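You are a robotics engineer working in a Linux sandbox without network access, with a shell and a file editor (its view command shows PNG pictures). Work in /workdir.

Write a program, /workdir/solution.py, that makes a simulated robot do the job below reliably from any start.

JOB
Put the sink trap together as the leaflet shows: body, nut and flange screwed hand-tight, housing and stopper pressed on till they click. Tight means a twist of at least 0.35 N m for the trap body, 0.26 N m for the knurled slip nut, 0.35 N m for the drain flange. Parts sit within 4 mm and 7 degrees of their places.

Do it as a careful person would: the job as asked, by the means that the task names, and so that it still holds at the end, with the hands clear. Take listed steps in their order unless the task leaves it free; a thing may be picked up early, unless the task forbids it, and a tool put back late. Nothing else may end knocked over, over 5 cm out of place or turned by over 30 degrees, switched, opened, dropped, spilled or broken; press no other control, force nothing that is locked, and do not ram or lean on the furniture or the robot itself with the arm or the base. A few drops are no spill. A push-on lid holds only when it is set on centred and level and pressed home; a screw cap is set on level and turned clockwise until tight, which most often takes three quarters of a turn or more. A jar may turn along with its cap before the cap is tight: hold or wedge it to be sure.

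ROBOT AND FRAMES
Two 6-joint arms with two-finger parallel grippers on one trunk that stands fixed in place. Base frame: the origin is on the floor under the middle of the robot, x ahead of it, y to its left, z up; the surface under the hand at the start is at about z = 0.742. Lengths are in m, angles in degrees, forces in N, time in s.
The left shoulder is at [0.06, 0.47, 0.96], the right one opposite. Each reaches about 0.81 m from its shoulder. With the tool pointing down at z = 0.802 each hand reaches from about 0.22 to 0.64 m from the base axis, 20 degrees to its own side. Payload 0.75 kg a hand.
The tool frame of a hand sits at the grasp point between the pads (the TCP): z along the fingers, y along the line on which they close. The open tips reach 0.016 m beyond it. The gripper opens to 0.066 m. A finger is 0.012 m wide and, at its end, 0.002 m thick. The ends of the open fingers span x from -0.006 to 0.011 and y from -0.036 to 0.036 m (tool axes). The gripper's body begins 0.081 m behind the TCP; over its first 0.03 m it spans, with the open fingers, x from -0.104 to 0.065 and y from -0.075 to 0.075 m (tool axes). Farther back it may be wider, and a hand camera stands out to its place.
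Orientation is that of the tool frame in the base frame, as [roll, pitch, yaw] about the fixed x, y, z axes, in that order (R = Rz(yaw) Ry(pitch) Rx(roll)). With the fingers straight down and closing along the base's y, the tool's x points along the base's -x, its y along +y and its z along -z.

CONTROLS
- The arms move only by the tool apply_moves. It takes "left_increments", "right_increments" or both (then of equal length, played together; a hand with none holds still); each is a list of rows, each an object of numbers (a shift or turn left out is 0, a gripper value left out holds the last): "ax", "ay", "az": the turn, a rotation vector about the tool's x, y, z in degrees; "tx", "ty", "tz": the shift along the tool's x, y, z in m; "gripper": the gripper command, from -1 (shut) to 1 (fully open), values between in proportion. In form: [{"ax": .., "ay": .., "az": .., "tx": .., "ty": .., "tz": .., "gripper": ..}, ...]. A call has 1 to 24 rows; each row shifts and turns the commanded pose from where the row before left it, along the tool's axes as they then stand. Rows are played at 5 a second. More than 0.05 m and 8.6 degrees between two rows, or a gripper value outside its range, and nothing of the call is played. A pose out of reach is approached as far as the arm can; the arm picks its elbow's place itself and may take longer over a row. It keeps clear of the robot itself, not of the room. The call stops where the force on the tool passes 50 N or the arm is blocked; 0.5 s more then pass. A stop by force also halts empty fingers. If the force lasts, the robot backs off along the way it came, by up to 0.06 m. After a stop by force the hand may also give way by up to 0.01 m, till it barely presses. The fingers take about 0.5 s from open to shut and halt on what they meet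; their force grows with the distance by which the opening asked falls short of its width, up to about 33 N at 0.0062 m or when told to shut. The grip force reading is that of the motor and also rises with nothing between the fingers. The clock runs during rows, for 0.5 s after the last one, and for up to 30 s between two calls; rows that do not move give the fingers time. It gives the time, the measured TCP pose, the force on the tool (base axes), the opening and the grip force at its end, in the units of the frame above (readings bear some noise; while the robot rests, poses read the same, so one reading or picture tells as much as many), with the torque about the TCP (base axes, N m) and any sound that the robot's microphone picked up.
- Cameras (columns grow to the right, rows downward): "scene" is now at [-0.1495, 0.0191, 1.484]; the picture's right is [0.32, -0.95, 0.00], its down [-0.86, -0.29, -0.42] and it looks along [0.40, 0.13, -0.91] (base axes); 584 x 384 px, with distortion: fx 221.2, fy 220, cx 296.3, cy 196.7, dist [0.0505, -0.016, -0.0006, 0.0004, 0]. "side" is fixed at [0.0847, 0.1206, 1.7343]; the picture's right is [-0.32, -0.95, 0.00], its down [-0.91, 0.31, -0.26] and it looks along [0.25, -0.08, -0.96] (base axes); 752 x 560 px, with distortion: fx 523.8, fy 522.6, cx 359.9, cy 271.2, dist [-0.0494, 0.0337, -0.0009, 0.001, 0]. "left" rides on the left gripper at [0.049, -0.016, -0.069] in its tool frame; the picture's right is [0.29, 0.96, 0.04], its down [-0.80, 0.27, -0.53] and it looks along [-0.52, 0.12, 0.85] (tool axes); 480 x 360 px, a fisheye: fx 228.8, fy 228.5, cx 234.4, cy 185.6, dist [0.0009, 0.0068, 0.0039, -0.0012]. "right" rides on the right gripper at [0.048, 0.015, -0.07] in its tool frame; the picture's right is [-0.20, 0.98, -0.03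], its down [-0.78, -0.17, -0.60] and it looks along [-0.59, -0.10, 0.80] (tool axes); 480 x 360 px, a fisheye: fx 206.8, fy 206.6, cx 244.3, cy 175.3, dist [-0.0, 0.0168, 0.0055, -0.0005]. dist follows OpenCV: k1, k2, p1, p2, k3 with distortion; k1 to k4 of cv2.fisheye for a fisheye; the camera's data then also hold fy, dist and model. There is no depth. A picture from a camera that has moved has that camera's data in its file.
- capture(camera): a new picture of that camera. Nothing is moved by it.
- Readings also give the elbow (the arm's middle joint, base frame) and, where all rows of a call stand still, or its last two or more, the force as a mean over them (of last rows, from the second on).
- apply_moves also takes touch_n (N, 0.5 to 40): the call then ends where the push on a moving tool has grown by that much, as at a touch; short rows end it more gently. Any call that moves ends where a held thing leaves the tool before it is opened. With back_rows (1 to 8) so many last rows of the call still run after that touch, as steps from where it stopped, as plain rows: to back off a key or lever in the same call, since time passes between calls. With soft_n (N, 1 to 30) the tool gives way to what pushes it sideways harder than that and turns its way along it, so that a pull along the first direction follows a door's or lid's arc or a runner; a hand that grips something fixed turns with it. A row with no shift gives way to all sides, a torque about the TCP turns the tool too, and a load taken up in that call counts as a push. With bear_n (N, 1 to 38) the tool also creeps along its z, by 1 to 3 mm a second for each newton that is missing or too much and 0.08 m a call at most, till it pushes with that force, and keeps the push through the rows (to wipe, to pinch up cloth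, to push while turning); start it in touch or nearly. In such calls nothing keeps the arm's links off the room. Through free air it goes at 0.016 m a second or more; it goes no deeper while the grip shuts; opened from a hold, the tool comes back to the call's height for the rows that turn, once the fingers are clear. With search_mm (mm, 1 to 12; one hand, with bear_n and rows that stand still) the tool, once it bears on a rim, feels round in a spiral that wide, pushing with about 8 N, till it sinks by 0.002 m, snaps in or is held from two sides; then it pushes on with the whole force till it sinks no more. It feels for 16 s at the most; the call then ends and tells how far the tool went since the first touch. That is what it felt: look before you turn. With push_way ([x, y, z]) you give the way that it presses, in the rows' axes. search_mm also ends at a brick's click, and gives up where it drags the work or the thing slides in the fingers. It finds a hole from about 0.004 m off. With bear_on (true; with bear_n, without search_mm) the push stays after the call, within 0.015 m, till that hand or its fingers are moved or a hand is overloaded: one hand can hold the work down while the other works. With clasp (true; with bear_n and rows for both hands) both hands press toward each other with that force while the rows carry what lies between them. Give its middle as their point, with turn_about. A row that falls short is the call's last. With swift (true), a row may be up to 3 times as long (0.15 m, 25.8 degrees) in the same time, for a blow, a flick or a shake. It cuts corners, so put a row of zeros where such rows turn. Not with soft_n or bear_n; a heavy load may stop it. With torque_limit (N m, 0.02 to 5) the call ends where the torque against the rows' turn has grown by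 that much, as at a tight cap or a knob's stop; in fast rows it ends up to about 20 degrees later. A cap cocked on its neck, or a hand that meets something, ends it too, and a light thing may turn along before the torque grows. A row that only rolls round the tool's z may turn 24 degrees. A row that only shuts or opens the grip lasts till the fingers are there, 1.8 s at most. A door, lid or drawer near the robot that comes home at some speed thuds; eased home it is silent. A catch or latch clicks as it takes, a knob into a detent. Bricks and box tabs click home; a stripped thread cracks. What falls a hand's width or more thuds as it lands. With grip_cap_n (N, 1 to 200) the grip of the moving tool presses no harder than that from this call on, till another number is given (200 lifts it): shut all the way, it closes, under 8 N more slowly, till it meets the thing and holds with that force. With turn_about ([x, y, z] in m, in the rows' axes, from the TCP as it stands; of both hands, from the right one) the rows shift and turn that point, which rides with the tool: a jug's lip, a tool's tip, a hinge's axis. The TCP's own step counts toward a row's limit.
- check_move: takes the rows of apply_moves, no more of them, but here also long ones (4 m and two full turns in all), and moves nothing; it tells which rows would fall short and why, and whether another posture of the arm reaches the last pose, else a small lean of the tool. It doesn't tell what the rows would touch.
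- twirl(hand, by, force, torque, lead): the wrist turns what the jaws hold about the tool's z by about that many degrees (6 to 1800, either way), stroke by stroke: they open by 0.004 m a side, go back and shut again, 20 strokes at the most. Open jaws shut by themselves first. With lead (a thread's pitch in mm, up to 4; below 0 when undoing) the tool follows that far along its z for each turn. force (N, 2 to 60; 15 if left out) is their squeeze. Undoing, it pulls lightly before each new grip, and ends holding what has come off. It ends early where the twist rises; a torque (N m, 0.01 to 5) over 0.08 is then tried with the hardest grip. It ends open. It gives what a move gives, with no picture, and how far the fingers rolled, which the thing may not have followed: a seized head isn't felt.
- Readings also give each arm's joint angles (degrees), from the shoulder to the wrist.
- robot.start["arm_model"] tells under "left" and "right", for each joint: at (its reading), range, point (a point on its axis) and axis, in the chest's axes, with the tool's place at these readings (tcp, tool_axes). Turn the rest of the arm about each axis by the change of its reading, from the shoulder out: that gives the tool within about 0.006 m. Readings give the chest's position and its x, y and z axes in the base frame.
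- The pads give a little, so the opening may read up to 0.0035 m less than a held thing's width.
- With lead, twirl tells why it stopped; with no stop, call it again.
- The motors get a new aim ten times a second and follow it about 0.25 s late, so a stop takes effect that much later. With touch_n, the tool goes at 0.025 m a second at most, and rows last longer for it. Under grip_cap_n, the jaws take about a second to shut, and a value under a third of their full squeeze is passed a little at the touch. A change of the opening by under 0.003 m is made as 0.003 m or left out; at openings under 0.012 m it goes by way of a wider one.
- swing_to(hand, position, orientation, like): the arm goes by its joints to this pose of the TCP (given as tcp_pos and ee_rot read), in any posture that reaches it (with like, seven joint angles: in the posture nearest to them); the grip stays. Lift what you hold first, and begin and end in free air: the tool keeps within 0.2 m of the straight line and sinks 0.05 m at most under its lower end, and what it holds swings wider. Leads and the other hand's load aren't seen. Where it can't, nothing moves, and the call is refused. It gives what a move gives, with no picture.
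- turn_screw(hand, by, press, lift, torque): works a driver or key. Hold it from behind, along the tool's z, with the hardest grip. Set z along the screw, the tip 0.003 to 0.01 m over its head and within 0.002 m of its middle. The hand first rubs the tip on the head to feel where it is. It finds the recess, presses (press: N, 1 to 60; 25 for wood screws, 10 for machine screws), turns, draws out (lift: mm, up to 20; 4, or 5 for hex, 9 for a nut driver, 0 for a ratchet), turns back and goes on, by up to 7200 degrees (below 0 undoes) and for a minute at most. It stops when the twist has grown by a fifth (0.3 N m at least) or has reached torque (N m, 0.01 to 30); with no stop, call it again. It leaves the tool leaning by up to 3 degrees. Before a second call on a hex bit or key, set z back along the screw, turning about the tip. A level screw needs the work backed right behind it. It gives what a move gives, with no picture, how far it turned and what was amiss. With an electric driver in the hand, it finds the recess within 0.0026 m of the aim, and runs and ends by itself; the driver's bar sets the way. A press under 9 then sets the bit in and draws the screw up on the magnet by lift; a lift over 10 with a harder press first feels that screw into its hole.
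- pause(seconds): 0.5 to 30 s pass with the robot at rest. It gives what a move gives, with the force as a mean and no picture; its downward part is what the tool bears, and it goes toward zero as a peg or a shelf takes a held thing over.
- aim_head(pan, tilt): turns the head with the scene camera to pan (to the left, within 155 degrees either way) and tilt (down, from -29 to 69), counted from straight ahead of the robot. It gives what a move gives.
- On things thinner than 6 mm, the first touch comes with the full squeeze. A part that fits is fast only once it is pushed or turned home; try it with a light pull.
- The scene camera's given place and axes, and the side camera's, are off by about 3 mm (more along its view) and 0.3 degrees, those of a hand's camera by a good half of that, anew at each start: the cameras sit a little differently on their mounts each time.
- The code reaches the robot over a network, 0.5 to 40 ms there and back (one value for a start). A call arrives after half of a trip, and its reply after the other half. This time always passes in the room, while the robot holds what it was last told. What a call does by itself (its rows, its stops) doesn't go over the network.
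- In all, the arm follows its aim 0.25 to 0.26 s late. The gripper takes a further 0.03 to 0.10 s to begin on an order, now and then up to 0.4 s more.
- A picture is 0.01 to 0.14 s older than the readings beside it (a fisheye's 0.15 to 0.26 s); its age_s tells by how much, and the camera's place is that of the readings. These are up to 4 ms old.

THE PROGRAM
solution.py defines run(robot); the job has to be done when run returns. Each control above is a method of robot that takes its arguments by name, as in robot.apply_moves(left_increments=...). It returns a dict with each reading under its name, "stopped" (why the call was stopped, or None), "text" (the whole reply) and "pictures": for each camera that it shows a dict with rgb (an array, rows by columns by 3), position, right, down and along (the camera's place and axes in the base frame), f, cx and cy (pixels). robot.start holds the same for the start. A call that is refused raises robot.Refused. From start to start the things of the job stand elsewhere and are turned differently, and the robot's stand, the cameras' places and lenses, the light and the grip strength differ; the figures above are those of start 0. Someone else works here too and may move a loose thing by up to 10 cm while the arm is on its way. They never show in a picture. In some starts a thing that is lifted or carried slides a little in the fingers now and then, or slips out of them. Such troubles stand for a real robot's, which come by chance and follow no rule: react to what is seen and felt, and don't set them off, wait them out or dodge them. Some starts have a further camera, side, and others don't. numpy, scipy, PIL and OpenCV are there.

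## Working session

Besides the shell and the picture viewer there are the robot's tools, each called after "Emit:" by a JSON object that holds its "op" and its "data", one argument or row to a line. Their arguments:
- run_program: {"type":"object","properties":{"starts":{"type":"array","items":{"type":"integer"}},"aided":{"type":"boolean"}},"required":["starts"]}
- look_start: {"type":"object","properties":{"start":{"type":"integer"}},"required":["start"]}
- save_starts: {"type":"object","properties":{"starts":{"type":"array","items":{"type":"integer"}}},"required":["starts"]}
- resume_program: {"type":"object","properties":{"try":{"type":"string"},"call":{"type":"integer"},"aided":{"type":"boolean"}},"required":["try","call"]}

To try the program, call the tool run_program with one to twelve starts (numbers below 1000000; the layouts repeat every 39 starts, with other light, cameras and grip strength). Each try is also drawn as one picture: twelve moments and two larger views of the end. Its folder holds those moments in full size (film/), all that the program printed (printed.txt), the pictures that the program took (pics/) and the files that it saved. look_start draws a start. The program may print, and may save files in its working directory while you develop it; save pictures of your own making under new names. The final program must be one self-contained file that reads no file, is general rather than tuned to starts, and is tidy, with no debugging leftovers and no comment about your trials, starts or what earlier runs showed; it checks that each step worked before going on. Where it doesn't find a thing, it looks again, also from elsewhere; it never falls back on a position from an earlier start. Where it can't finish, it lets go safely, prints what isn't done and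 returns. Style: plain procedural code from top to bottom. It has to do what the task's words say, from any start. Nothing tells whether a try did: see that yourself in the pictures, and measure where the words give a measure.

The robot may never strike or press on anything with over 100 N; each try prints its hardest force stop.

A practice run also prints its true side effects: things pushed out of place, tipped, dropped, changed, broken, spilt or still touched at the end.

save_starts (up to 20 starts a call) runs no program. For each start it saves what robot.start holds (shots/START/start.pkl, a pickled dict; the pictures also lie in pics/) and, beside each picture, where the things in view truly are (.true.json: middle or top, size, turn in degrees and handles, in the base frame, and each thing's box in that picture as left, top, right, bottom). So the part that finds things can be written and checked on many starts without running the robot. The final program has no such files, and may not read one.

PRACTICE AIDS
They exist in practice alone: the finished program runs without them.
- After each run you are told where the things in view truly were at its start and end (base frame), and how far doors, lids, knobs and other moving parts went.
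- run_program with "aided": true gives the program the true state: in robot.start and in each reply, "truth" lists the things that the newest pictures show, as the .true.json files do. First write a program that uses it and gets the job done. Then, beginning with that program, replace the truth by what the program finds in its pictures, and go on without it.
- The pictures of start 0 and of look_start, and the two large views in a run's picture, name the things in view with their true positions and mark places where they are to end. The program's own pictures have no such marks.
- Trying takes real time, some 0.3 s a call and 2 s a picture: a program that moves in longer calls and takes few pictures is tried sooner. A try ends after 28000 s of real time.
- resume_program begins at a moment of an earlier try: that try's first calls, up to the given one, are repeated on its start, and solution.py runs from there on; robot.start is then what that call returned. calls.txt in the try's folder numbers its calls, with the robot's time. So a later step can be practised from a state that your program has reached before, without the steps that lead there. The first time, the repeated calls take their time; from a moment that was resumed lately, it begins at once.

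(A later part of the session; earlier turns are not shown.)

```bash
cd /workdir; cut -c1-125 runs/026_start2/trace.txt | sed 's/  */ /g'
```

```text
 true cup [ 420.00 -127.00 751.57] yaw 179.0 tilt 0 @ 397
 true body [-0.42 0.38 42.55] yaw -76.0 tilt 0 @ 397
 true gasket [ 0.00 0.00 39.67] yaw 17.0 tilt 0 @ 397
===== pipe
grasp left 50.0 255.0 300.0 3.720354104352037
403 fit pipe x1 score 0.44 moved [ 0.13 -0.70 -0.04] tilt [ 0.01 -0.00] z 0.3
406 down want 6.0 miss [ 2.06 0.36 11.69] push 0.0 | z 73.0 gap 48.0 F [ 0.80 -1.10 1.00] Mz -0.08 
407 down want 4.7 miss [ 0.74 0.60 7.24] push 0.0 | z 68.8 gap 48.0 F [ 1.70 -0.20 1.10] Mz -0.11 
408 down want 2.9 miss [ 0.28 0.03 3.13] push 0.0 | z 64.9 gap 48.0 F [ 0.80 -0.10 1.80] Mz -0.07 
409 down want 2.0 miss [-0.03 -0.05 1.72] push 0.0 | z 63.6 gap 48.0 F [ 0.50 0.90 0.80] Mz -0.09 
410 down want 1.7 miss [-0.54 -0.34 -0.09] push 0.0 | z 61.9 gap 48.0 F [ 2.00 0.70 1.60] Mz -0.08 
411 shut w 33.8 | z 60.9 gap 32.8 F [-1.85 1.16 2.99] Mz 0.02 
413 fit pipe x1 held score 0.55 moved [-0.03 0.20 0.28] tilt [-0.10 -2.44] z 18.1
417 fit body x4 score 0.49 moved [-0.39 0.26 -0.12] tilt [ 0.00 -0.00] z 42.9
417 fit pipe x1 held score 0.61 moved [-0.31 0.13 0.19] tilt [ 12.47 -18.16] z 114.0
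417 fit body x1 score 0.50 moved [ 0.10 -0.18 -0.13] tilt [ 0.00 0.00] z 42.8
419 fit pipe x1 held score 0.57 moved [ 0.69 -0.55 -1.25] tilt [ 0.32 -1.45] z 114.1
421 down want 3.4 miss [-0.63 -1.18 59.07] push 0.0 | z 168.9 gap 32.8 F [ 0.80 -2.00 1.50] Mz -0.01 
422 down want 3.2 miss [ 0.38 -0.11 57.17] push 0.0 | z 167.1 gap 32.8 F [ 0.00 -2.30 0.80] Mz 0.00 
423 down want 2.5 miss [ 0.10 0.10 55.59] push 0.0 | z 165.6 gap 32.8 F [ 0.30 -1.10 0.70] Mz -0.03 
424 down want 2.0 miss [ 0.19 0.30 54.32] push 0.0 | z 164.4 gap 32.8 F [ 0.80 -0.70 0.50] Mz -0.02 
425 down want 2.0 miss [ 0.30 0.34 53.33] push 0.0 | z 163.5 gap 32.8 F [ 1.10 -0.70 0.60] Mz 0.00 
426 down want 2.0 miss [ 0.42 0.69 50.73] push 0.0 | z 161.0 gap 32.8 F [ 1.30 -1.50 1.30] Mz -0.01 
427 down want 2.0 miss [ 0.59 0.53 48.91] push 0.0 | z 159.3 gap 32.8 F [-0.30 -0.20 1.80] Mz -0.03 
428 down want 2.0 miss [ 0.29 -0.27 48.25] push 0.0 | z 158.7 gap 32.8 F [ 0.70 -0.40 1.90] Mz 0.01 
429 down want 2.0 miss [ 0.38 -0.20 48.16] push 0.0 | z 158.6 gap 32.8 F [ 1.20 -1.00 2.10] Mz -0.02 
430 down want 2.0 miss [-1.41 2.67 38.40] push 3.0 | z 149.3 gap 32.8 F [ 1.30 -1.30 1.30] Mz 0.03 
431 down want 5.0 miss [-1.65 3.89 30.25] push 3.0 | z 141.6 gap 32.8 F [ 0.30 0.20 0.60] Mz 0.01 
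432 down want 6.0 miss [-2.16 3.70 24.50] push 3.0 | z 136.1 gap 32.8 F [ 0.10 0.10 1.50] Mz 0.01 
433 down want 6.0 miss [-1.66 3.16 18.57] push 3.0 | z 130.5 gap 32.8 F [ 1.30 -1.20 1.60] Mz -0.02 
434 down want 6.0 miss [-0.65 1.62 16.04] push 3.0 | z 128.1 gap 32.8 F [-0.70 0.70 3.90] Mz -0.04 
sank 34.0
 true cup [ 419.00 -126.00 751.57] yaw 179.0 tilt 2 @ 435
 true pipe [-0.95 2.84 68.12] yaw 24.0 tilt 3 @ 435
442 fit body x4 score 0.45 moved [-0.08 0.15 -0.03] tilt [ 0.00 0.00] z 42.7
442 fit pipe x1 score 0.51 moved [-1.31 -0.64 -0.63] tilt [ 1.77 -1.11] z 66.0
 seen pipe [-1.68 0.61 66.11]
 true cup [ 420.00 -127.00 751.57] yaw 179.0 tilt 0 @ 442
 true pipe [ 0.00 0.00 67.17] yaw 18.0 tilt 0 @ 442
===== washer
grasp left 40.0 105.0 315.0 3.7679512291407797
446 fit washer x1 score 0.55 moved [-0.67 -0.28 -0.07] tilt [ 0.00 -0.00] z 7.4
449 down want 6.0 miss [ 1.42 0.12 11.80] push 0.0 | z 23.7 gap 16.6 F [ 0.40 -0.40 2.30] Mz 0.03 
450 down want 4.7 miss [ 1.29 -0.31 6.98] push 0.0 | z 19.1 gap 16.6 F [ 0.60 -0.80 1.40] Mz 0.02 
451 down want 2.8 miss [ 0.62 0.17 3.87] push 0.0 | z 16.2 gap 16.6 F [ 0.50 -2.10 1.50] Mz -0.01 
452 down want 2.0 miss [-0.13 0.53 1.37] push 0.0 | z 13.8 gap 16.6 F [ 0.60 -1.10 1.60] Mz 0.00 
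453 down want 1.4 miss [-0.43 0.18 0.25] push 0.0 | z 12.7 gap 16.6 F [ 0.50 0.50 1.40] Mz -0.04 
454 shut w 3.0 | z 12.3 gap 2.1 F [ 0.06 0.06 1.93] Mz 0.00 
456 fit washer x1 held score 0.63 moved [-0.38 -2.58 -0.32] tilt [-1.66 -0.43] z 29.0
461 fit pipe x5 score 0.45 moved [ 0.08 -0.15 -0.02] tilt [ 0.00 -0.00] z 66.0
461 fit washer x1 held score 0.61 moved [ 0.03 -0.23 -0.12] tilt [ 5.96 -7.80] z 159.8
461 fit pipe x1 score 0.52 moved [ 0.56 -0.73 0.04] tilt [ 0.00 -0.00] z 66.0
464 down want 5.7 miss [ 0.15 -0.08 10.15] push 0.0 | z 152.8 gap 2.0 F [ 1.10 -1.40 1.40] Mz 0.03 
465 down want 3.3 miss [ 0.05 0.15 7.25] push 0.0 | z 150.1 gap 2.0 F [ 1.30 -1.60 1.90] Mz 0.04 
466 down want 2.1 miss [-0.91 -0.54 4.75] push 0.0 | z 147.7 gap 2.0 F [ 1.10 -2.20 1.80] Mz 0.01 
467 down want 2.0 miss [-0.43 -0.87 2.96] push 0.0 | z 146.0 gap 2.0 F [ 1.10 -3.00 4.30] Mz 0.05 
468 down want 2.0 miss [ 1.04 -1.23 2.98] push 0.0 | z 146.1 gap 2.0 F [ 1.70 -5.40 8.10] Mz 0.04 
469 down want 2.0 miss [ 2.18 -0.70 1.47] push 0.0 | z 144.7 gap 2.0 F [ 0.90 -2.00 6.10] Mz -0.03 
470 down want 1.5 miss [ 2.08 -0.75 1.52] push 0.0 | z 144.7 gap 2.0 F [ 1.20 -2.70 4.50] Mz -0.04 
471 down want 1.5 miss [ 2.11 -0.76 1.49] push 0.0 | z 144.7 gap 2.0 F [ 1.80 -3.20 6.70] Mz 0.06 
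472 fit washer x1 held score 0.52 moved [-0.50 -0.11 0.11] tilt [ 0.17 -7.03] z 136.6
 true cup [ 420.00 -127.00 751.57] yaw 179.0 tilt 0 @ 472
 true washer [ 0.00 -0.95 138.64] yaw -52.0 tilt 6 @ 472
479 fit pipe x5 score 0.42 moved [-0.27 0.16 -0.03] tilt [-0.00 -0.00] z 66.0
479 fit washer x1 score 0.29 moved [ 2.82 1.56 -1.09] tilt [ 1.79 -7.96] z 135.5
 seen washer [ 4.65 -0.53 135.72]
 true cup [ 420.00 -127.00 751.57] yaw 179.0 tilt 0 @ 479
 true washer [ 0.00 -0.95 98.83] yaw -48.0 tilt 0 @ 479
--- sweep washer
486 fit washer x6 score 0.27 moved [-0.60 0.57 0.13] tilt [ 1.79 -7.96] z 135.7
489 down want 4.2 miss [ 0.14 -0.42 50.47] push 0.0 | z 150.8 gap 35.5 F [ 0.60 -0.20 1.10] Mz -0.01 
490 down want 2.8 miss [ 0.44 -0.34 47.78] push 0.0 | z 148.2 gap 35.5 F [ 0.30 0.90 1.00] Mz 0.01 
491 down want 2.0 miss [ 0.33 -0.46 45.78] push 0.0 | z 146.3 gap 35.5 F [ 0.20 0.30 2.10] Mz 0.02 
492 down want 2.0 miss [-0.20 0.50 43.19] push 0.0 | z 143.9 gap 35.5 F [ 1.70 1.70 1.70] Mz -0.01 
493 down want 2.0 miss [-0.80 0.20 40.69] push 0.0 | z 141.5 gap 35.5 F [ 0.80 0.80 1.60] Mz -0.01 
494 down want 2.0 miss [-0.09 0.10 38.88] push 0.0 | z 139.8 gap 35.5 F [-1.00 0.00 1.20] Mz 0.00 
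495 down want 2.0 miss [ 0.31 0.47 36.90] push 0.0 | z 137.9 gap 35.5 F [-0.10 0.50 1.80] Mz 0.01 
496 down want 2.6 miss [-0.52 0.04 34.70] push 0.0 | z 135.8 gap 35.5 F [-0.30 -0.20 2.30] Mz -0.05 
497 down want 3.5 miss [ 0.29 0.51 31.11] push 0.0 | z 132.4 gap 35.5 F [ 0.70 -0.30 1.80] Mz -0.03 
498 down want 4.9 miss [-0.30 -0.10 26.71] push 0.0 | z 128.2 gap 35.5 F [-0.30 1.00 1.80] Mz 0.01 
499 down want 6.0 miss [-0.22 -0.27 20.72] push 0.0 | z 122.6 gap 35.5 F [ 0.00 0.20 1.90] Mz 0.02 
500 down want 6.0 miss [ 0.19 -0.02 14.54] push 0.0 | z 116.7 gap 35.5 F [ 0.20 1.70 2.20] Mz 0.01 
501 down want 6.0 miss [ 0.10 0.22 8.14] push 0.0 | z 110.6 gap 35.5 F [ 0.00 0.70 0.70] Mz -0.03 
502 down want 6.0 miss [-0.09 -0.01 2.55] push 0.0 | z 105.3 gap 35.5 F [-0.10 -0.40 1.10] Mz -0.02 
503 down want 2.5 miss [ 0.33 0.18 1.26] push 0.0 | z 104.1 gap 35.5 F [-0.70 0.30 4.80] Mz 0.00 
504 down want 1.3 miss [ 0.55 0.29 1.26] push 0.0 | z 104.1 gap 35.6 F [ 1.00 0.90 10.80] Mz 0.02 
505 down want 1.3 miss [ 0.66 0.51 1.27] push 0.0 | z 104.1 gap 35.6 F [-1.30 0.60 11.60] Mz 0.01 
506 down want 1.3 miss [ 0.56 0.61 1.17] push 3.0 | z 104.0 gap 35.6 F [-2.80 -3.50 11.40] Mz 0.07 
507 down want 1.2 miss [ 0.76 0.44 1.18] push 6.0 | z 104.0 gap 35.6 F [-0.30 -0.20 11.00] Mz 0.02 
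508 down want 1.2 miss [ 0.85 0.52 1.01] push 9.0 | z 103.9 gap 35.6 F [-1.40 -2.10 17.90] Mz 0.06 
 true cup [ 420.00 -127.00 751.57] yaw 179.0 tilt 0 @ 509
 true washer [ 0.00 -0.95 98.83] yaw -48.0 tilt 0 @ 509
513 down want 3.7 miss [-0.26 -0.53 49.87] push 0.0 | z 150.2 gap 35.5 F [ 0.00 1.00 1.50] Mz -0.01 
514 down want 2.6 miss [ 0.00 -0.29 46.06] push 0.0 | z 146.6 gap 35.5 F [-1.60 -0.20 1.10] Mz -0.02 
515 down want 2.0 miss [ 0.32 0.22 44.68] push 0.0 | z 145.3 gap 35.5 F [-1.00 0.20 1.60] Mz 0.04 
516 down want 2.0 miss [ 0.23 0.12 43.08] push 0.0 | z 143.8 gap 35.5 F [ 0.10 0.30 1.00] Mz -0.01 
517 down want 2.0 miss [ 0.22 0.29 40.19] push 0.0 | z 141.0 gap 35.5 F [ 0.00 -0.90 1.80] Mz -0.06 
518 down want 2.0 miss [ 0.01 -0.21 38.59] push 0.0 | z 139.5 gap 35.5 F [ 0.00 -0.10 1.50] Mz 0.02 
519 down want 2.0 miss [-0.02 -0.25 36.89] push 0.0 | z 137.9 gap 35.5 F [ 0.20 0.60 2.10] Mz -0.02 
520 down want 2.6 miss [ 0.31 0.24 34.70] push 0.0 | z 135.8 gap 35.5 F [ 0.90 -0.30 0.50] Mz 0.00 
521 down want 3.5 miss [-0.30 -0.09 31.20] push 0.0 | z 132.5 gap 35.5 F [-0.20 0.20 1.70] Mz -0.03 
522 down want 4.9 miss [-0.20 -0.03 26.22] push 0.0 | z 127.8 gap 35.5 F [ 0.40 0.40 1.60] Mz 0.02 
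523 down want 6.0 miss [ 0.41 0.12 19.62] push 0.0 | z 121.5 gap 35.5 F [ 0.90 1.30 2.40] Mz -0.01 
524 down want 6.0 miss [-0.10 -0.22 14.13] push 0.0 | z 116.3 gap 35.5 F [ 0.60 0.20 0.90] Mz 0.01 
525 down want 6.0 miss [ 0.43 0.13 8.34] push 0.0 | z 110.8 gap 35.5 F [ 0.50 1.00 2.30] Mz 0.02 
526 down want 6.0 miss [-0.29 -0.62 1.86] push 0.0 | z 104.7 gap 35.5 F [-0.10 -0.10 1.60] Mz 0.00 
527 down want 1.9 miss [ 0.01 -0.43 1.26] push 0.0 | z 104.1 gap 35.6 F [-0.30 0.40 2.70] Mz -0.01 
528 down want 1.3 miss [ 0.24 -0.31 1.27] push 0.0 | z 104.1 gap 35.7 F [ 0.60 -0.20 7.00] Mz 0.02 
529 down want 1.3 miss [ 0.24 -0.22 1.27] push 3.0 | z 104.1 gap 35.9 F [-0.90 -0.40 9.70] Mz -0.01 
530 down want 1.3 miss [ 0.16 -0.30 1.17] push 6.0 | z 104.0 gap 35.7 F [-2.30 -2.20 12.60] Mz 0.03 
531 down want 1.2 miss [ 0.13 -0.39 1.18] push 9.0 | z 104.0 gap 35.7 F [-2.30 -1.90 16.30] Mz -0.02 
 true cup [ 420.00 -127.00 751.57] yaw 179.0 tilt 0 @ 532
 true washer [-0.95 -0.95 98.83] yaw -48.0 tilt 0 @ 532
538 fit pipe x5 score 0.32 moved [ 0.13 0.04 -0.02] tilt [-0.00 -0.00] z 66.1
538 fit washer x1 score 0.00 moved [ 0.00 0.00 -8.40] tilt [ 0.00 -0.00] z 89.0
 seen washer [-0.12 -0.04 89.06]
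 true cup [ 420.00 -127.00 751.57] yaw 179.0 tilt 0 @ 538
 true washer [ 0.00 -0.95 98.83] yaw -48.0 tilt 0 @ 538
===== nut
grasp right 40.0 45.0 315.0 3.43312637439953
541 fit nut x1 score 0.45 moved [-0.26 0.50 0.12] tilt [ 0.02 0.01] z -0.8
544 down want 6.0 miss [ 0.26 -0.48 9.47] push 0.0 | z 16.2 gap 65.5 F [-4.10 -4.10 1.40] Mz -0.03 
545 down want 3.8 miss [-0.30 0.19 5.77] push 0.0 | z 12.7 gap 65.5 F [-4.20 -4.30 1.90] Mz 0.02 
546 down want 2.3 miss [-0.03 1.19 5.54] push 0.0 | z 12.4 gap 65.5 F [-2.20 -1.70 1.60] Mz 0.03 
547 down want 2.2 miss [-0.67 0.74 1.63] push 0.0 | z 8.7 gap 65.5 F [-3.80 -3.20 1.70] Mz 0.01 
548 down want 1.6 miss [-0.60 0.87 0.94] push 0.0 | z 8.1 gap 65.5 F [-3.50 -2.70 1.10] Mz 0.00 
549 down want 1.2 miss [ 1.07 -0.14 1.16] push 0.0 | z 8.3 gap 65.5 F [-2.90 -2.10 1.60] Mz -0.03 
550 down want 1.2 miss [ 0.67 -0.72 -1.96] push 0.0 | z 5.3 gap 65.5 F [-3.00 -3.90 1.10] Mz -0.01 
551 shut w 52.3 | z 5.7 gap 51.2 F [-2.58 -2.15 1.14] Mz 0.00 
553 fit nut x1 held score 0.54 moved [ 0.24 0.18 0.67] tilt [-0.15 -0.23] z 24.0
557 fit washer x6 score 0.35 moved [-0.05 0.33 0.03] tilt [-0.00 0.00] z 89.0
557 fit nut x1 held score 0.55 moved [ 0.27 0.21 -0.23] tilt [ 6.99 7.19] z 160.8
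557 fit pipe x1 score 0.42 moved [-0.11 -0.01 0.05] tilt [-0.00 -0.00] z 66.1
559 fit nut x1 held score 0.39 moved [ 0.14 0.36 0.14] tilt [-0.57 -0.80] z 162.8
561 down want 6.0 miss [-0.26 0.12 66.01] push 0.0 | z 157.4 gap 51.2 F [ 0.50 0.40 0.80] Mz -0.06 
562 down want 4.0 miss [-0.03 0.26 61.32] push 0.0 | z 153.0 gap 51.2 F [ 1.10 0.60 0.40] Mz -0.09 
563 down want 2.1 miss [-0.50 -0.59 58.93] push 0.0 | z 150.7 gap 51.2 F [-0.20 0.30 0.60] Mz -0.14 
564 down want 2.0 miss [-0.22 0.08 56.64] push 0.0 | z 148.6 gap 51.2 F [ 0.10 -0.20 0.80] Mz -0.07 
565 down want 2.0 miss [-0.30 0.16 54.85] push 0.0 | z 146.9 gap 51.2 F [-1.00 0.50 0.80] Mz -0.08 
566 down want 2.0 miss [-0.21 0.46 53.06] push 0.0 | z 145.2 gap 51.2 F [-0.30 0.00 0.80] Mz -0.08 
567 down want 2.0 miss [-0.24 0.53 50.96] push 0.0 | z 143.2 gap 51.2 F [ 0.50 0.70 1.90] Mz -0.08 
568 down want 2.0 miss [ 0.07 0.49 49.35] push 0.0 | z 141.6 gap 51.2 F [-0.10 1.20 0.50] Mz -0.08 
569 down want 2.7 miss [-0.40 -0.58 46.75] push 0.0 | z 139.2 gap 51.2 F [ 0.60 -0.60 0.70] Mz -0.10 
570 down want 3.7 miss [ 0.67 -0.33 43.45] push 0.0 | z 136.1 gap 51.2 F [ 0.10 0.50 1.30] Mz -0.10 
571 down want 5.0 miss [-0.02 -0.91 38.28] push 0.0 | z 131.2 gap 51.2 F [-0.50 0.70 0.50] Mz -0.14 
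572 down want 6.0 miss [ 0.13 -0.72 31.89] push 0.0 | z 125.1 gap 51.2 F [ 0.40 -0.20 1.00] Mz -0.07 
573 down want 6.0 miss [ 0.57 -0.10 26.12] push 0.0 | z 119.6 gap 51.2 F [ 0.90 1.50 0.60] Mz -0.06 
574 down want 6.0 miss [ 0.43 0.24 20.64] push 0.0 | z 114.4 gap 51.2 F [ 0.70 0.50 0.30] Mz -0.06 
575 down want 6.0 miss [ 0.69 0.26 14.45] push 0.0 | z 108.6 gap 51.2 F [ 0.30 0.00 0.60] Mz -0.06 
576 down want 6.0 miss [-0.54 -1.40 8.47] push 0.0 | z 102.9 gap 51.1 F [ 0.20 -0.20 1.40] Mz -0.09 
577 down want 6.0 miss [-0.14 -1.19 8.45] push 0.0 | z 102.9 gap 51.1 F [-4.40 -4.00 11.70] Mz -0.05 
578 down want 6.0 miss [-0.03 -1.22 8.46] push 3.0 | z 102.9 gap 51.0 F [-4.20 -6.00 8.50] Mz 0.05 
sank 46.5
 true cup [ 419.00 -128.00 751.57] yaw 178.0 tilt 0 @ 579
 true nut [ 0.00 0.00 97.57] yaw -53.0 tilt 0 @ 579
587 fit washer x6 score 0.33 moved [-0.27 -1.59 0.09] tilt [-0.00 0.00] z 89.1
587 fit nut x1 score 0.40 moved [-1.29 -0.23 -0.42] tilt [ 1.10 -0.74] z 96.6
 seen nut [-0.57 -0.57 96.60]
 true cup [ 419.00 -129.00 751.57] yaw 178.0 tilt 0 @ 587
 true nut [ 0.00 0.00 96.62] yaw -53.0 tilt 0 @ 587
```

```bash
cd /workdir && ls && wc -l src/*.py dev/*.py && cat build.sh py.sh && cat src/00_head.py src/10_math.py src/20_arm.py
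```

```text
__pycache__
build.sh
dev
pics
py.sh
runs
shots
solution.py
src
start0
tmp
    13 src/00_head.py
    73 src/10_math.py
   212 src/20_arm.py
    58 src/30_cam.py
   152 src/35_calib.py
   197 src/40_parts.py
    31 src/50_survey.py
   136 src/60_moves.py
    42 src/70_look.py
   112 src/75_grasp.py
    36 dev/ba.py
    38 dev/cam.py
    21 dev/cmds.py
    64 dev/harn.py
    63 dev/harness.py
    54 dev/kin0.py
  1026 dev/lib.py
    27 dev/logger.py
    18 dev/looks.py
    13 dev/mont.py
    54 dev/off.py
    14 dev/plot.py
  2454 total
#!/bin/bash
# build.sh            -> final solution.py ; build.sh test.py -> solution.py with logger and a test's run()
cd /workdir
cat src/*.py > dev/lib.py; (echo "from lib import *"; cat dev/harness.py) > dev/harn.py
if [ -z "$1" ]; then cp dev/lib.py solution.py; else cat dev/lib.py dev/logger.py dev/harness.py "$@" > solution.py; fi
python3 -m py_compile solution.py
#!/bin/bash
PYTHONPATH=/workdir/dev:$PYTHONPATH python3 "$@"
"""Put the sink trap together with two soft arms and the cameras on their hands."""
from types import SimpleNamespace as Record

import cv2
import numpy as np
from scipy import sparse
from scipy.optimize import linear_sum_assignment
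from scipy.sparse.csgraph import connected_components
from scipy.spatial.transform import Rotation

MM = 0.001
DEG = np.pi / 180
UP = np.array([0.0, 0.0, 1.0])


# ---------------------------------------------------------------- poses

def unit(v):
    v = np.asarray(v, float)
    return v / (np.linalg.norm(v, axis=-1, keepdims=True) + 1e-12)


def length(v):
    return np.linalg.norm(v, axis=-1)


def turn(vector):
    return Rotation.from_rotvec(vector).as_matrix()


def turn_vector(matrix):
    return Rotation.from_matrix(matrix).as_rotvec()


def about(axis, angle):
    """Rotation about x (0), y (1) or z (2)."""
    i, j = (axis + 1) % 3, (axis + 2) % 3
    matrix = np.eye(3)
    matrix[i, i] = matrix[j, j] = np.cos(angle)
    matrix[j, i] = np.sin(angle)
    matrix[i, j] = -matrix[j, i]
    return matrix


def angle_between(a, b):
    return np.arctan2(length(np.cross(a, b)), np.dot(a, b))


def turn_onto(a, b):
    """The shortest rotation that takes direction a to direction b."""
    return turn(unit(np.cross(a, b)) * angle_between(a, b))


def wrap(angle):
    return (angle + np.pi) % (2 * np.pi) - np.pi


def heading(angle):
    return np.array([np.cos(angle), np.sin(angle), 0.0])


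def pose(rotation, position):
    matrix = np.eye(4)
    matrix[:3, :3], matrix[:3, 3] = rotation, position
    return matrix


def inverse(frame):
    return pose(frame[:3, :3].T, -frame[:3, :3].T @ frame[:3, 3])


def apply(frame, points):
    return np.asarray(points) @ frame[:3, :3].T + frame[:3, 3]


def shifted(frame, shift):
    return pose(frame[:3, :3], frame[:3, 3] + shift)


def swung(frame, rotation, centre):
    """The frame after a rotation about a point."""
    return pose(rotation, centre - rotation @ centre) @ frame


def cross_matrix(v):
    return np.cross(np.eye(3), v[..., None, :])


# ---------------------------------------------------------------- arms

TOOL_IN_LINK = np.array([[0.0, 0, 1], [0, 1, 0], [-1, 0, 0]])
OPEN = 66 * MM
STIFFNESS = np.array([43, 200, 200, 78, 37, 10.4])


def make_arm(start, name):
    """Link lengths from the robot's own model; joint angles are counted right-handed on both arms."""
    model = start["arm_model"][name]
    point = np.array(model["point"])
    upper = point[3] - point[1]
    mirror = np.sign(model["axis"][0][2])
    return Record(
        name=name, shoulder=point[1] + start["chest position"], upper=length(upper),
        crank=angle_between(UP, upper) - model["at"][1] * DEG, fore=length(point[5] - point[3]),
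        hand=length(model["tcp"] - point[5]), sign=np.array([mirror, 1, 1, mirror, 1, mirror]),
        limits=np.delete(model["range"], 2, 0) * DEG, mount=None, lens=None, errors=np.zeros(15),
        read=None, aim=None, gap=OPEN, force=None, moment=None, holds=None,
        side=np.zeros(6), bias=np.zeros(6), play=np.zeros(6))


def chain(arm, q):
    """Tool pose, joint axes and points on them, for true joint angles."""
    waist = about(2, q[0])
    elbow = arm.shoulder + arm.upper * (waist @ about(1, q[1] + arm.crank))[:, 2]
    fore = waist @ about(1, q[1] + q[2] - np.pi / 2) @ about(0, q[3])
    wrist = elbow + arm.fore * fore[:, 0]
    link = fore @ about(1, q[4]) @ about(0, q[5])
    axes = np.array([UP, waist[:, 1], waist[:, 1], fore[:, 0], fore[:, 1], link[:, 0]])
    points = np.array([arm.shoulder, arm.shoulder, elbow, wrist, wrist, wrist])
    return pose(link @ TOOL_IN_LINK, wrist + arm.hand * link[:, 0]), axes, points


def jacobian(arm, q, point):
    """Shift of a point that rides on the tool, and the tool's turn, for each joint."""
    _, axes, points = chain(arm, q)
    return np.vstack([np.cross(axes, point - points).T, axes.T])


def solve(arm, tool, near=None, margin=True):
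    """True joint angles for a tool pose, or None where the arm can't take it with room to spare."""
    reach = tool[:3, 3] - arm.hand * tool[:3, 2] - arm.shoulder
    span = length(reach)
    if not 0.15 < span < arm.upper + arm.fore - 0.008 * margin:
        return None
    waist = np.arctan2(reach[1], reach[0])
    slope = np.arccos(reach[2] / span)
    upper = slope - np.arccos((arm.upper ** 2 + span ** 2 - arm.fore ** 2) / (2 * arm.upper * span))
    fore = slope + np.arccos((arm.fore ** 2 + span ** 2 - arm.upper ** 2) / (2 * arm.fore * span))
    wrist = (about(2, waist) @ about(1, fore - np.pi / 2)).T @ tool[:3, :3] @ TOOL_IN_LINK.T
    options = []
    for flip in (1, -1):
        q = np.array([waist, upper - arm.crank, fore - upper + arm.crank,
                      np.arctan2(flip * wrist[1, 0], -flip * wrist[2, 0]),
                      flip * np.arccos(np.clip(wrist[0, 0], -1, 1)),
                      np.arctan2(flip * wrist[0, 1], flip * wrist[0, 2])])
        options.append((abs(q[3] - (0 if near is None else near[3])), flip, q))
    q = min(options)[2]
    motor = q - arm.errors[:6]
    inside = np.all((motor > arm.limits[:, 0] + 3 * DEG) & (motor < arm.limits[:, 1] - 3 * DEG))
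    return q if inside or not margin else None


def levers(arm, q):
    """How far the arm's weight hangs out from the shoulder, the elbow and the wrist."""
    hand = arm.hand * (np.sin(q[1] + q[2]) * np.cos(q[4]) + np.cos(q[1] + q[2]) * np.sin(q[4]) * np.cos(q[3]))
    fore = arm.fore * np.sin(q[1] + q[2]) + 0.35 * hand
    return np.array([0, 1.6 * arm.upper * np.sin(q[1] + arm.crank) + fore, fore, 0, hand, 0])


def joint_errors(arm, q):
    """Matrix from the joints' zero errors and the links' bending to true minus read angles."""
    return np.hstack([np.eye(6), np.diag(levers(arm, q))[:, [1, 2, 4]]])


def true_angles(arm, read=None):
    read = arm.read if read is None else read
    return read + joint_errors(arm, read) @ arm.errors[:9]


def tool_pose(arm, read=None):
    return chain(arm, true_angles(arm, read))[0]


def read_pose(reply, name):
    return pose(Rotation.from_euler("xyz", reply[name + "_ee_rot"], degrees=True).as_matrix(),
                reply[name + "_tcp_pos"])


def take_readings(job, reply):
    """Keep what a reply tells. The tool's position sharpens the coarser joint readings."""
    job.reply = reply
    for arm in job.arms:
        q = np.delete(reply[arm.name + "_joint angles"], 2) * DEG * arm.sign
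        tool, told = chain(arm, q)[0], read_pose(reply, arm.name)
        weight = np.repeat([15.0, 1.0], 3)
        miss = np.r_[told[:3, 3] - tool[:3, 3], turn_vector(told[:3, :3] @ tool[:3, :3].T)] * weight
        slope = jacobian(arm, q, tool[:3, 3]) * weight[:, None]
        arm.read = q + np.linalg.solve(slope.T @ slope + np.eye(6), slope.T @ miss)
        arm.gap = reply[arm.name + "_finger_gap"]
        arm.force = np.array(reply.get(arm.name + "_mean force", reply[arm.name + "_wrist_force"]))
        arm.moment = np.array(reply[arm.name + "_moment"])
    return reply


def friction(arm, q):
    """How far a motor's aim gets ahead before the joint moves."""
    return (np.array([0.12, 0, 0.3, 0.1, 0.12, 0.2]) + levers(arm, q) * [0, 1.3, 0, 0, 0, 0]) * DEG + arm.play


def lead(arm, q):
    """How far the motors' aim must lie beyond the true angles q, against sag and friction."""
    sag = levers(arm, q) * [0, 1.8, 1.8, 0, 1.0, 0] * DEG
    return arm.side * friction(arm, q) - sag + arm.bias - joint_errors(arm, q) @ arm.errors[:9]


def rows_between(arm, first, last):
    """Rows that take the commanded pose from one set of motor aims to the next."""
    step = inverse(chain(arm, first)[0]) @ chain(arm, last)[0]
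    spin = turn_vector(step[:3, :3]) / DEG
    if length(step[:3, 3]) > 0.048 or length(spin) > 8.5:
        middle = (first + last) / 2
        return rows_between(arm, first, middle) + rows_between(arm, middle, last)
    return [dict(zip(("tx", "ty", "tz", "ax", "ay", "az"), np.r_[step[:3, 3], spin].tolist()))]


def learn_lag(arm, goal):
    """Adapt the sag and friction figures to where a free move has ended."""
    miss = np.clip(goal - true_angles(arm), -DEG, DEG) * (abs(arm.side) > 0.99)
    arm.bias += 0.4 * miss
    arm.play = np.clip(arm.play + 0.15 * miss * arm.side, -0.1 * DEG * np.array([1, 4, 3, 1, 1, 1]), 0.6 * DEG)


def drive(job, arm, aims, rest=0):
    """Take the motors through a list of aims."""
    rows = [row for one, two in zip([arm.aim] + aims, aims) for row in rows_between(arm, one, two)]
    rows += [{"tz": 0.0}] * rest
    for k in range(0, len(rows), 24):
        reply = take_readings(job, job.robot.apply_moves(**{arm.name + "_increments": rows[k:k + 24]}))
        if reply["stopped"]:
            arm.aim = true_angles(arm) + lead(arm, true_angles(arm))
            raise RuntimeError("the %s arm was stopped: %s" % (arm.name, reply["stopped"]))
    arm.aim = aims[-1]


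def follow(job, arm, path, free=True):
    """Run through true joint angles, one a row."""
    aims, before = [], true_angles(arm)
    for q in path:
        arm.side = np.clip(arm.side + (q - before) / (0.08 * DEG), -1, 1)
        aims.append(q + lead(arm, q))
        before = q
    drive(job, arm, aims, rest=1)
    if free:
        learn_lag(arm, before)


def creep(job, arm, point, depth, aside):
    """Lower a point that rides on the tool, and shift it aside as far as neither shoulder nor elbow has to
    turn back. The commanded orientation stays as it is, since small turns are carried out in jerks."""
    q = true_angles(arm)
    slope = jacobian(arm, q, point)
    sweep = slope[:3, 0] * np.sign(aside @ slope[:3, 0])
    if aside @ unit(sweep) > 0.15 * MM:
        side = np.sign(aside @ slope[:3, 0])
        aside = aside + 0.8 * (side - arm.side[0]) * friction(arm, q)[0] * slope[:3, 0]
        arm.side[0] = side
    down, across = np.linalg.solve(slope, np.c_[np.r_[-depth * UP, 0, 0, 0], np.r_[aside, 0, 0, 0]]).T
    across[[1, 2, 4]] /= max(1, *(-across * arm.side / np.maximum(down * arm.side, 1e-9))[1:3])
    drive(job, arm, [solve(arm, shifted(chain(arm, arm.aim)[0], slope[:3] @ (down + across)), arm.aim, margin=False)])


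def swing(job, arm, q):
    """Go to joint angles by the robot's own joint move; this also makes the motors' aim known."""
    arm.side = np.clip(arm.side + (q - true_angles(arm)) / (0.08 * DEG), -1, 1)
    aim = q + lead(arm, q)
    tool = chain(arm, aim)[0]
    take_readings(job, job.robot.swing_to(
        hand=arm.name, position=tool[:3, 3].tolist(), like=np.insert(aim * arm.sign / DEG, 2, 0).tolist(),
        orientation=Rotation.from_matrix(tool[:3, :3]).as_euler("xyz", degrees=True).tolist()))
    arm.aim = aim


def line(arm, goal, step=15 * MM, start=None):
    """Joint angles along a straight move of the tool, or None if it leaves the arm's reach."""
    q = true_angles(arm) if start is None else start
    first = chain(arm, q)[0]
    shift, spin = goal[:3, 3] - first[:3, 3], turn_vector(goal[:3, :3] @ first[:3, :3].T)
    count = int(max(length(shift) / step, length(spin) / min(7 * DEG, step / 0.08))) + 1
    path = []
    for part in np.arange(1, count + 1) / count:
        after = solve(arm, pose(turn(spin * part) @ first[:3, :3], first[:3, 3] + shift * part), q)
        if after is None or abs(after - q).max() > 40 * DEG:
            return None
        path.append(after)
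        q = after
    return path


def glide(job, arm, goal, step=15 * MM, **options):
    path = line(arm, goal, step)
    if path is None:
        raise RuntimeError("a straight move is out of the %s arm's reach" % arm.name)
    return follow(job, arm, path, **options)


def set_fingers(job, arm, gap, **options):
    row = {"gripper": float(np.clip(2 * gap / OPEN - 1, -1, 1))}
    return take_readings(job, job.robot.apply_moves(**{arm.name + "_increments": [row]}, **options))
```

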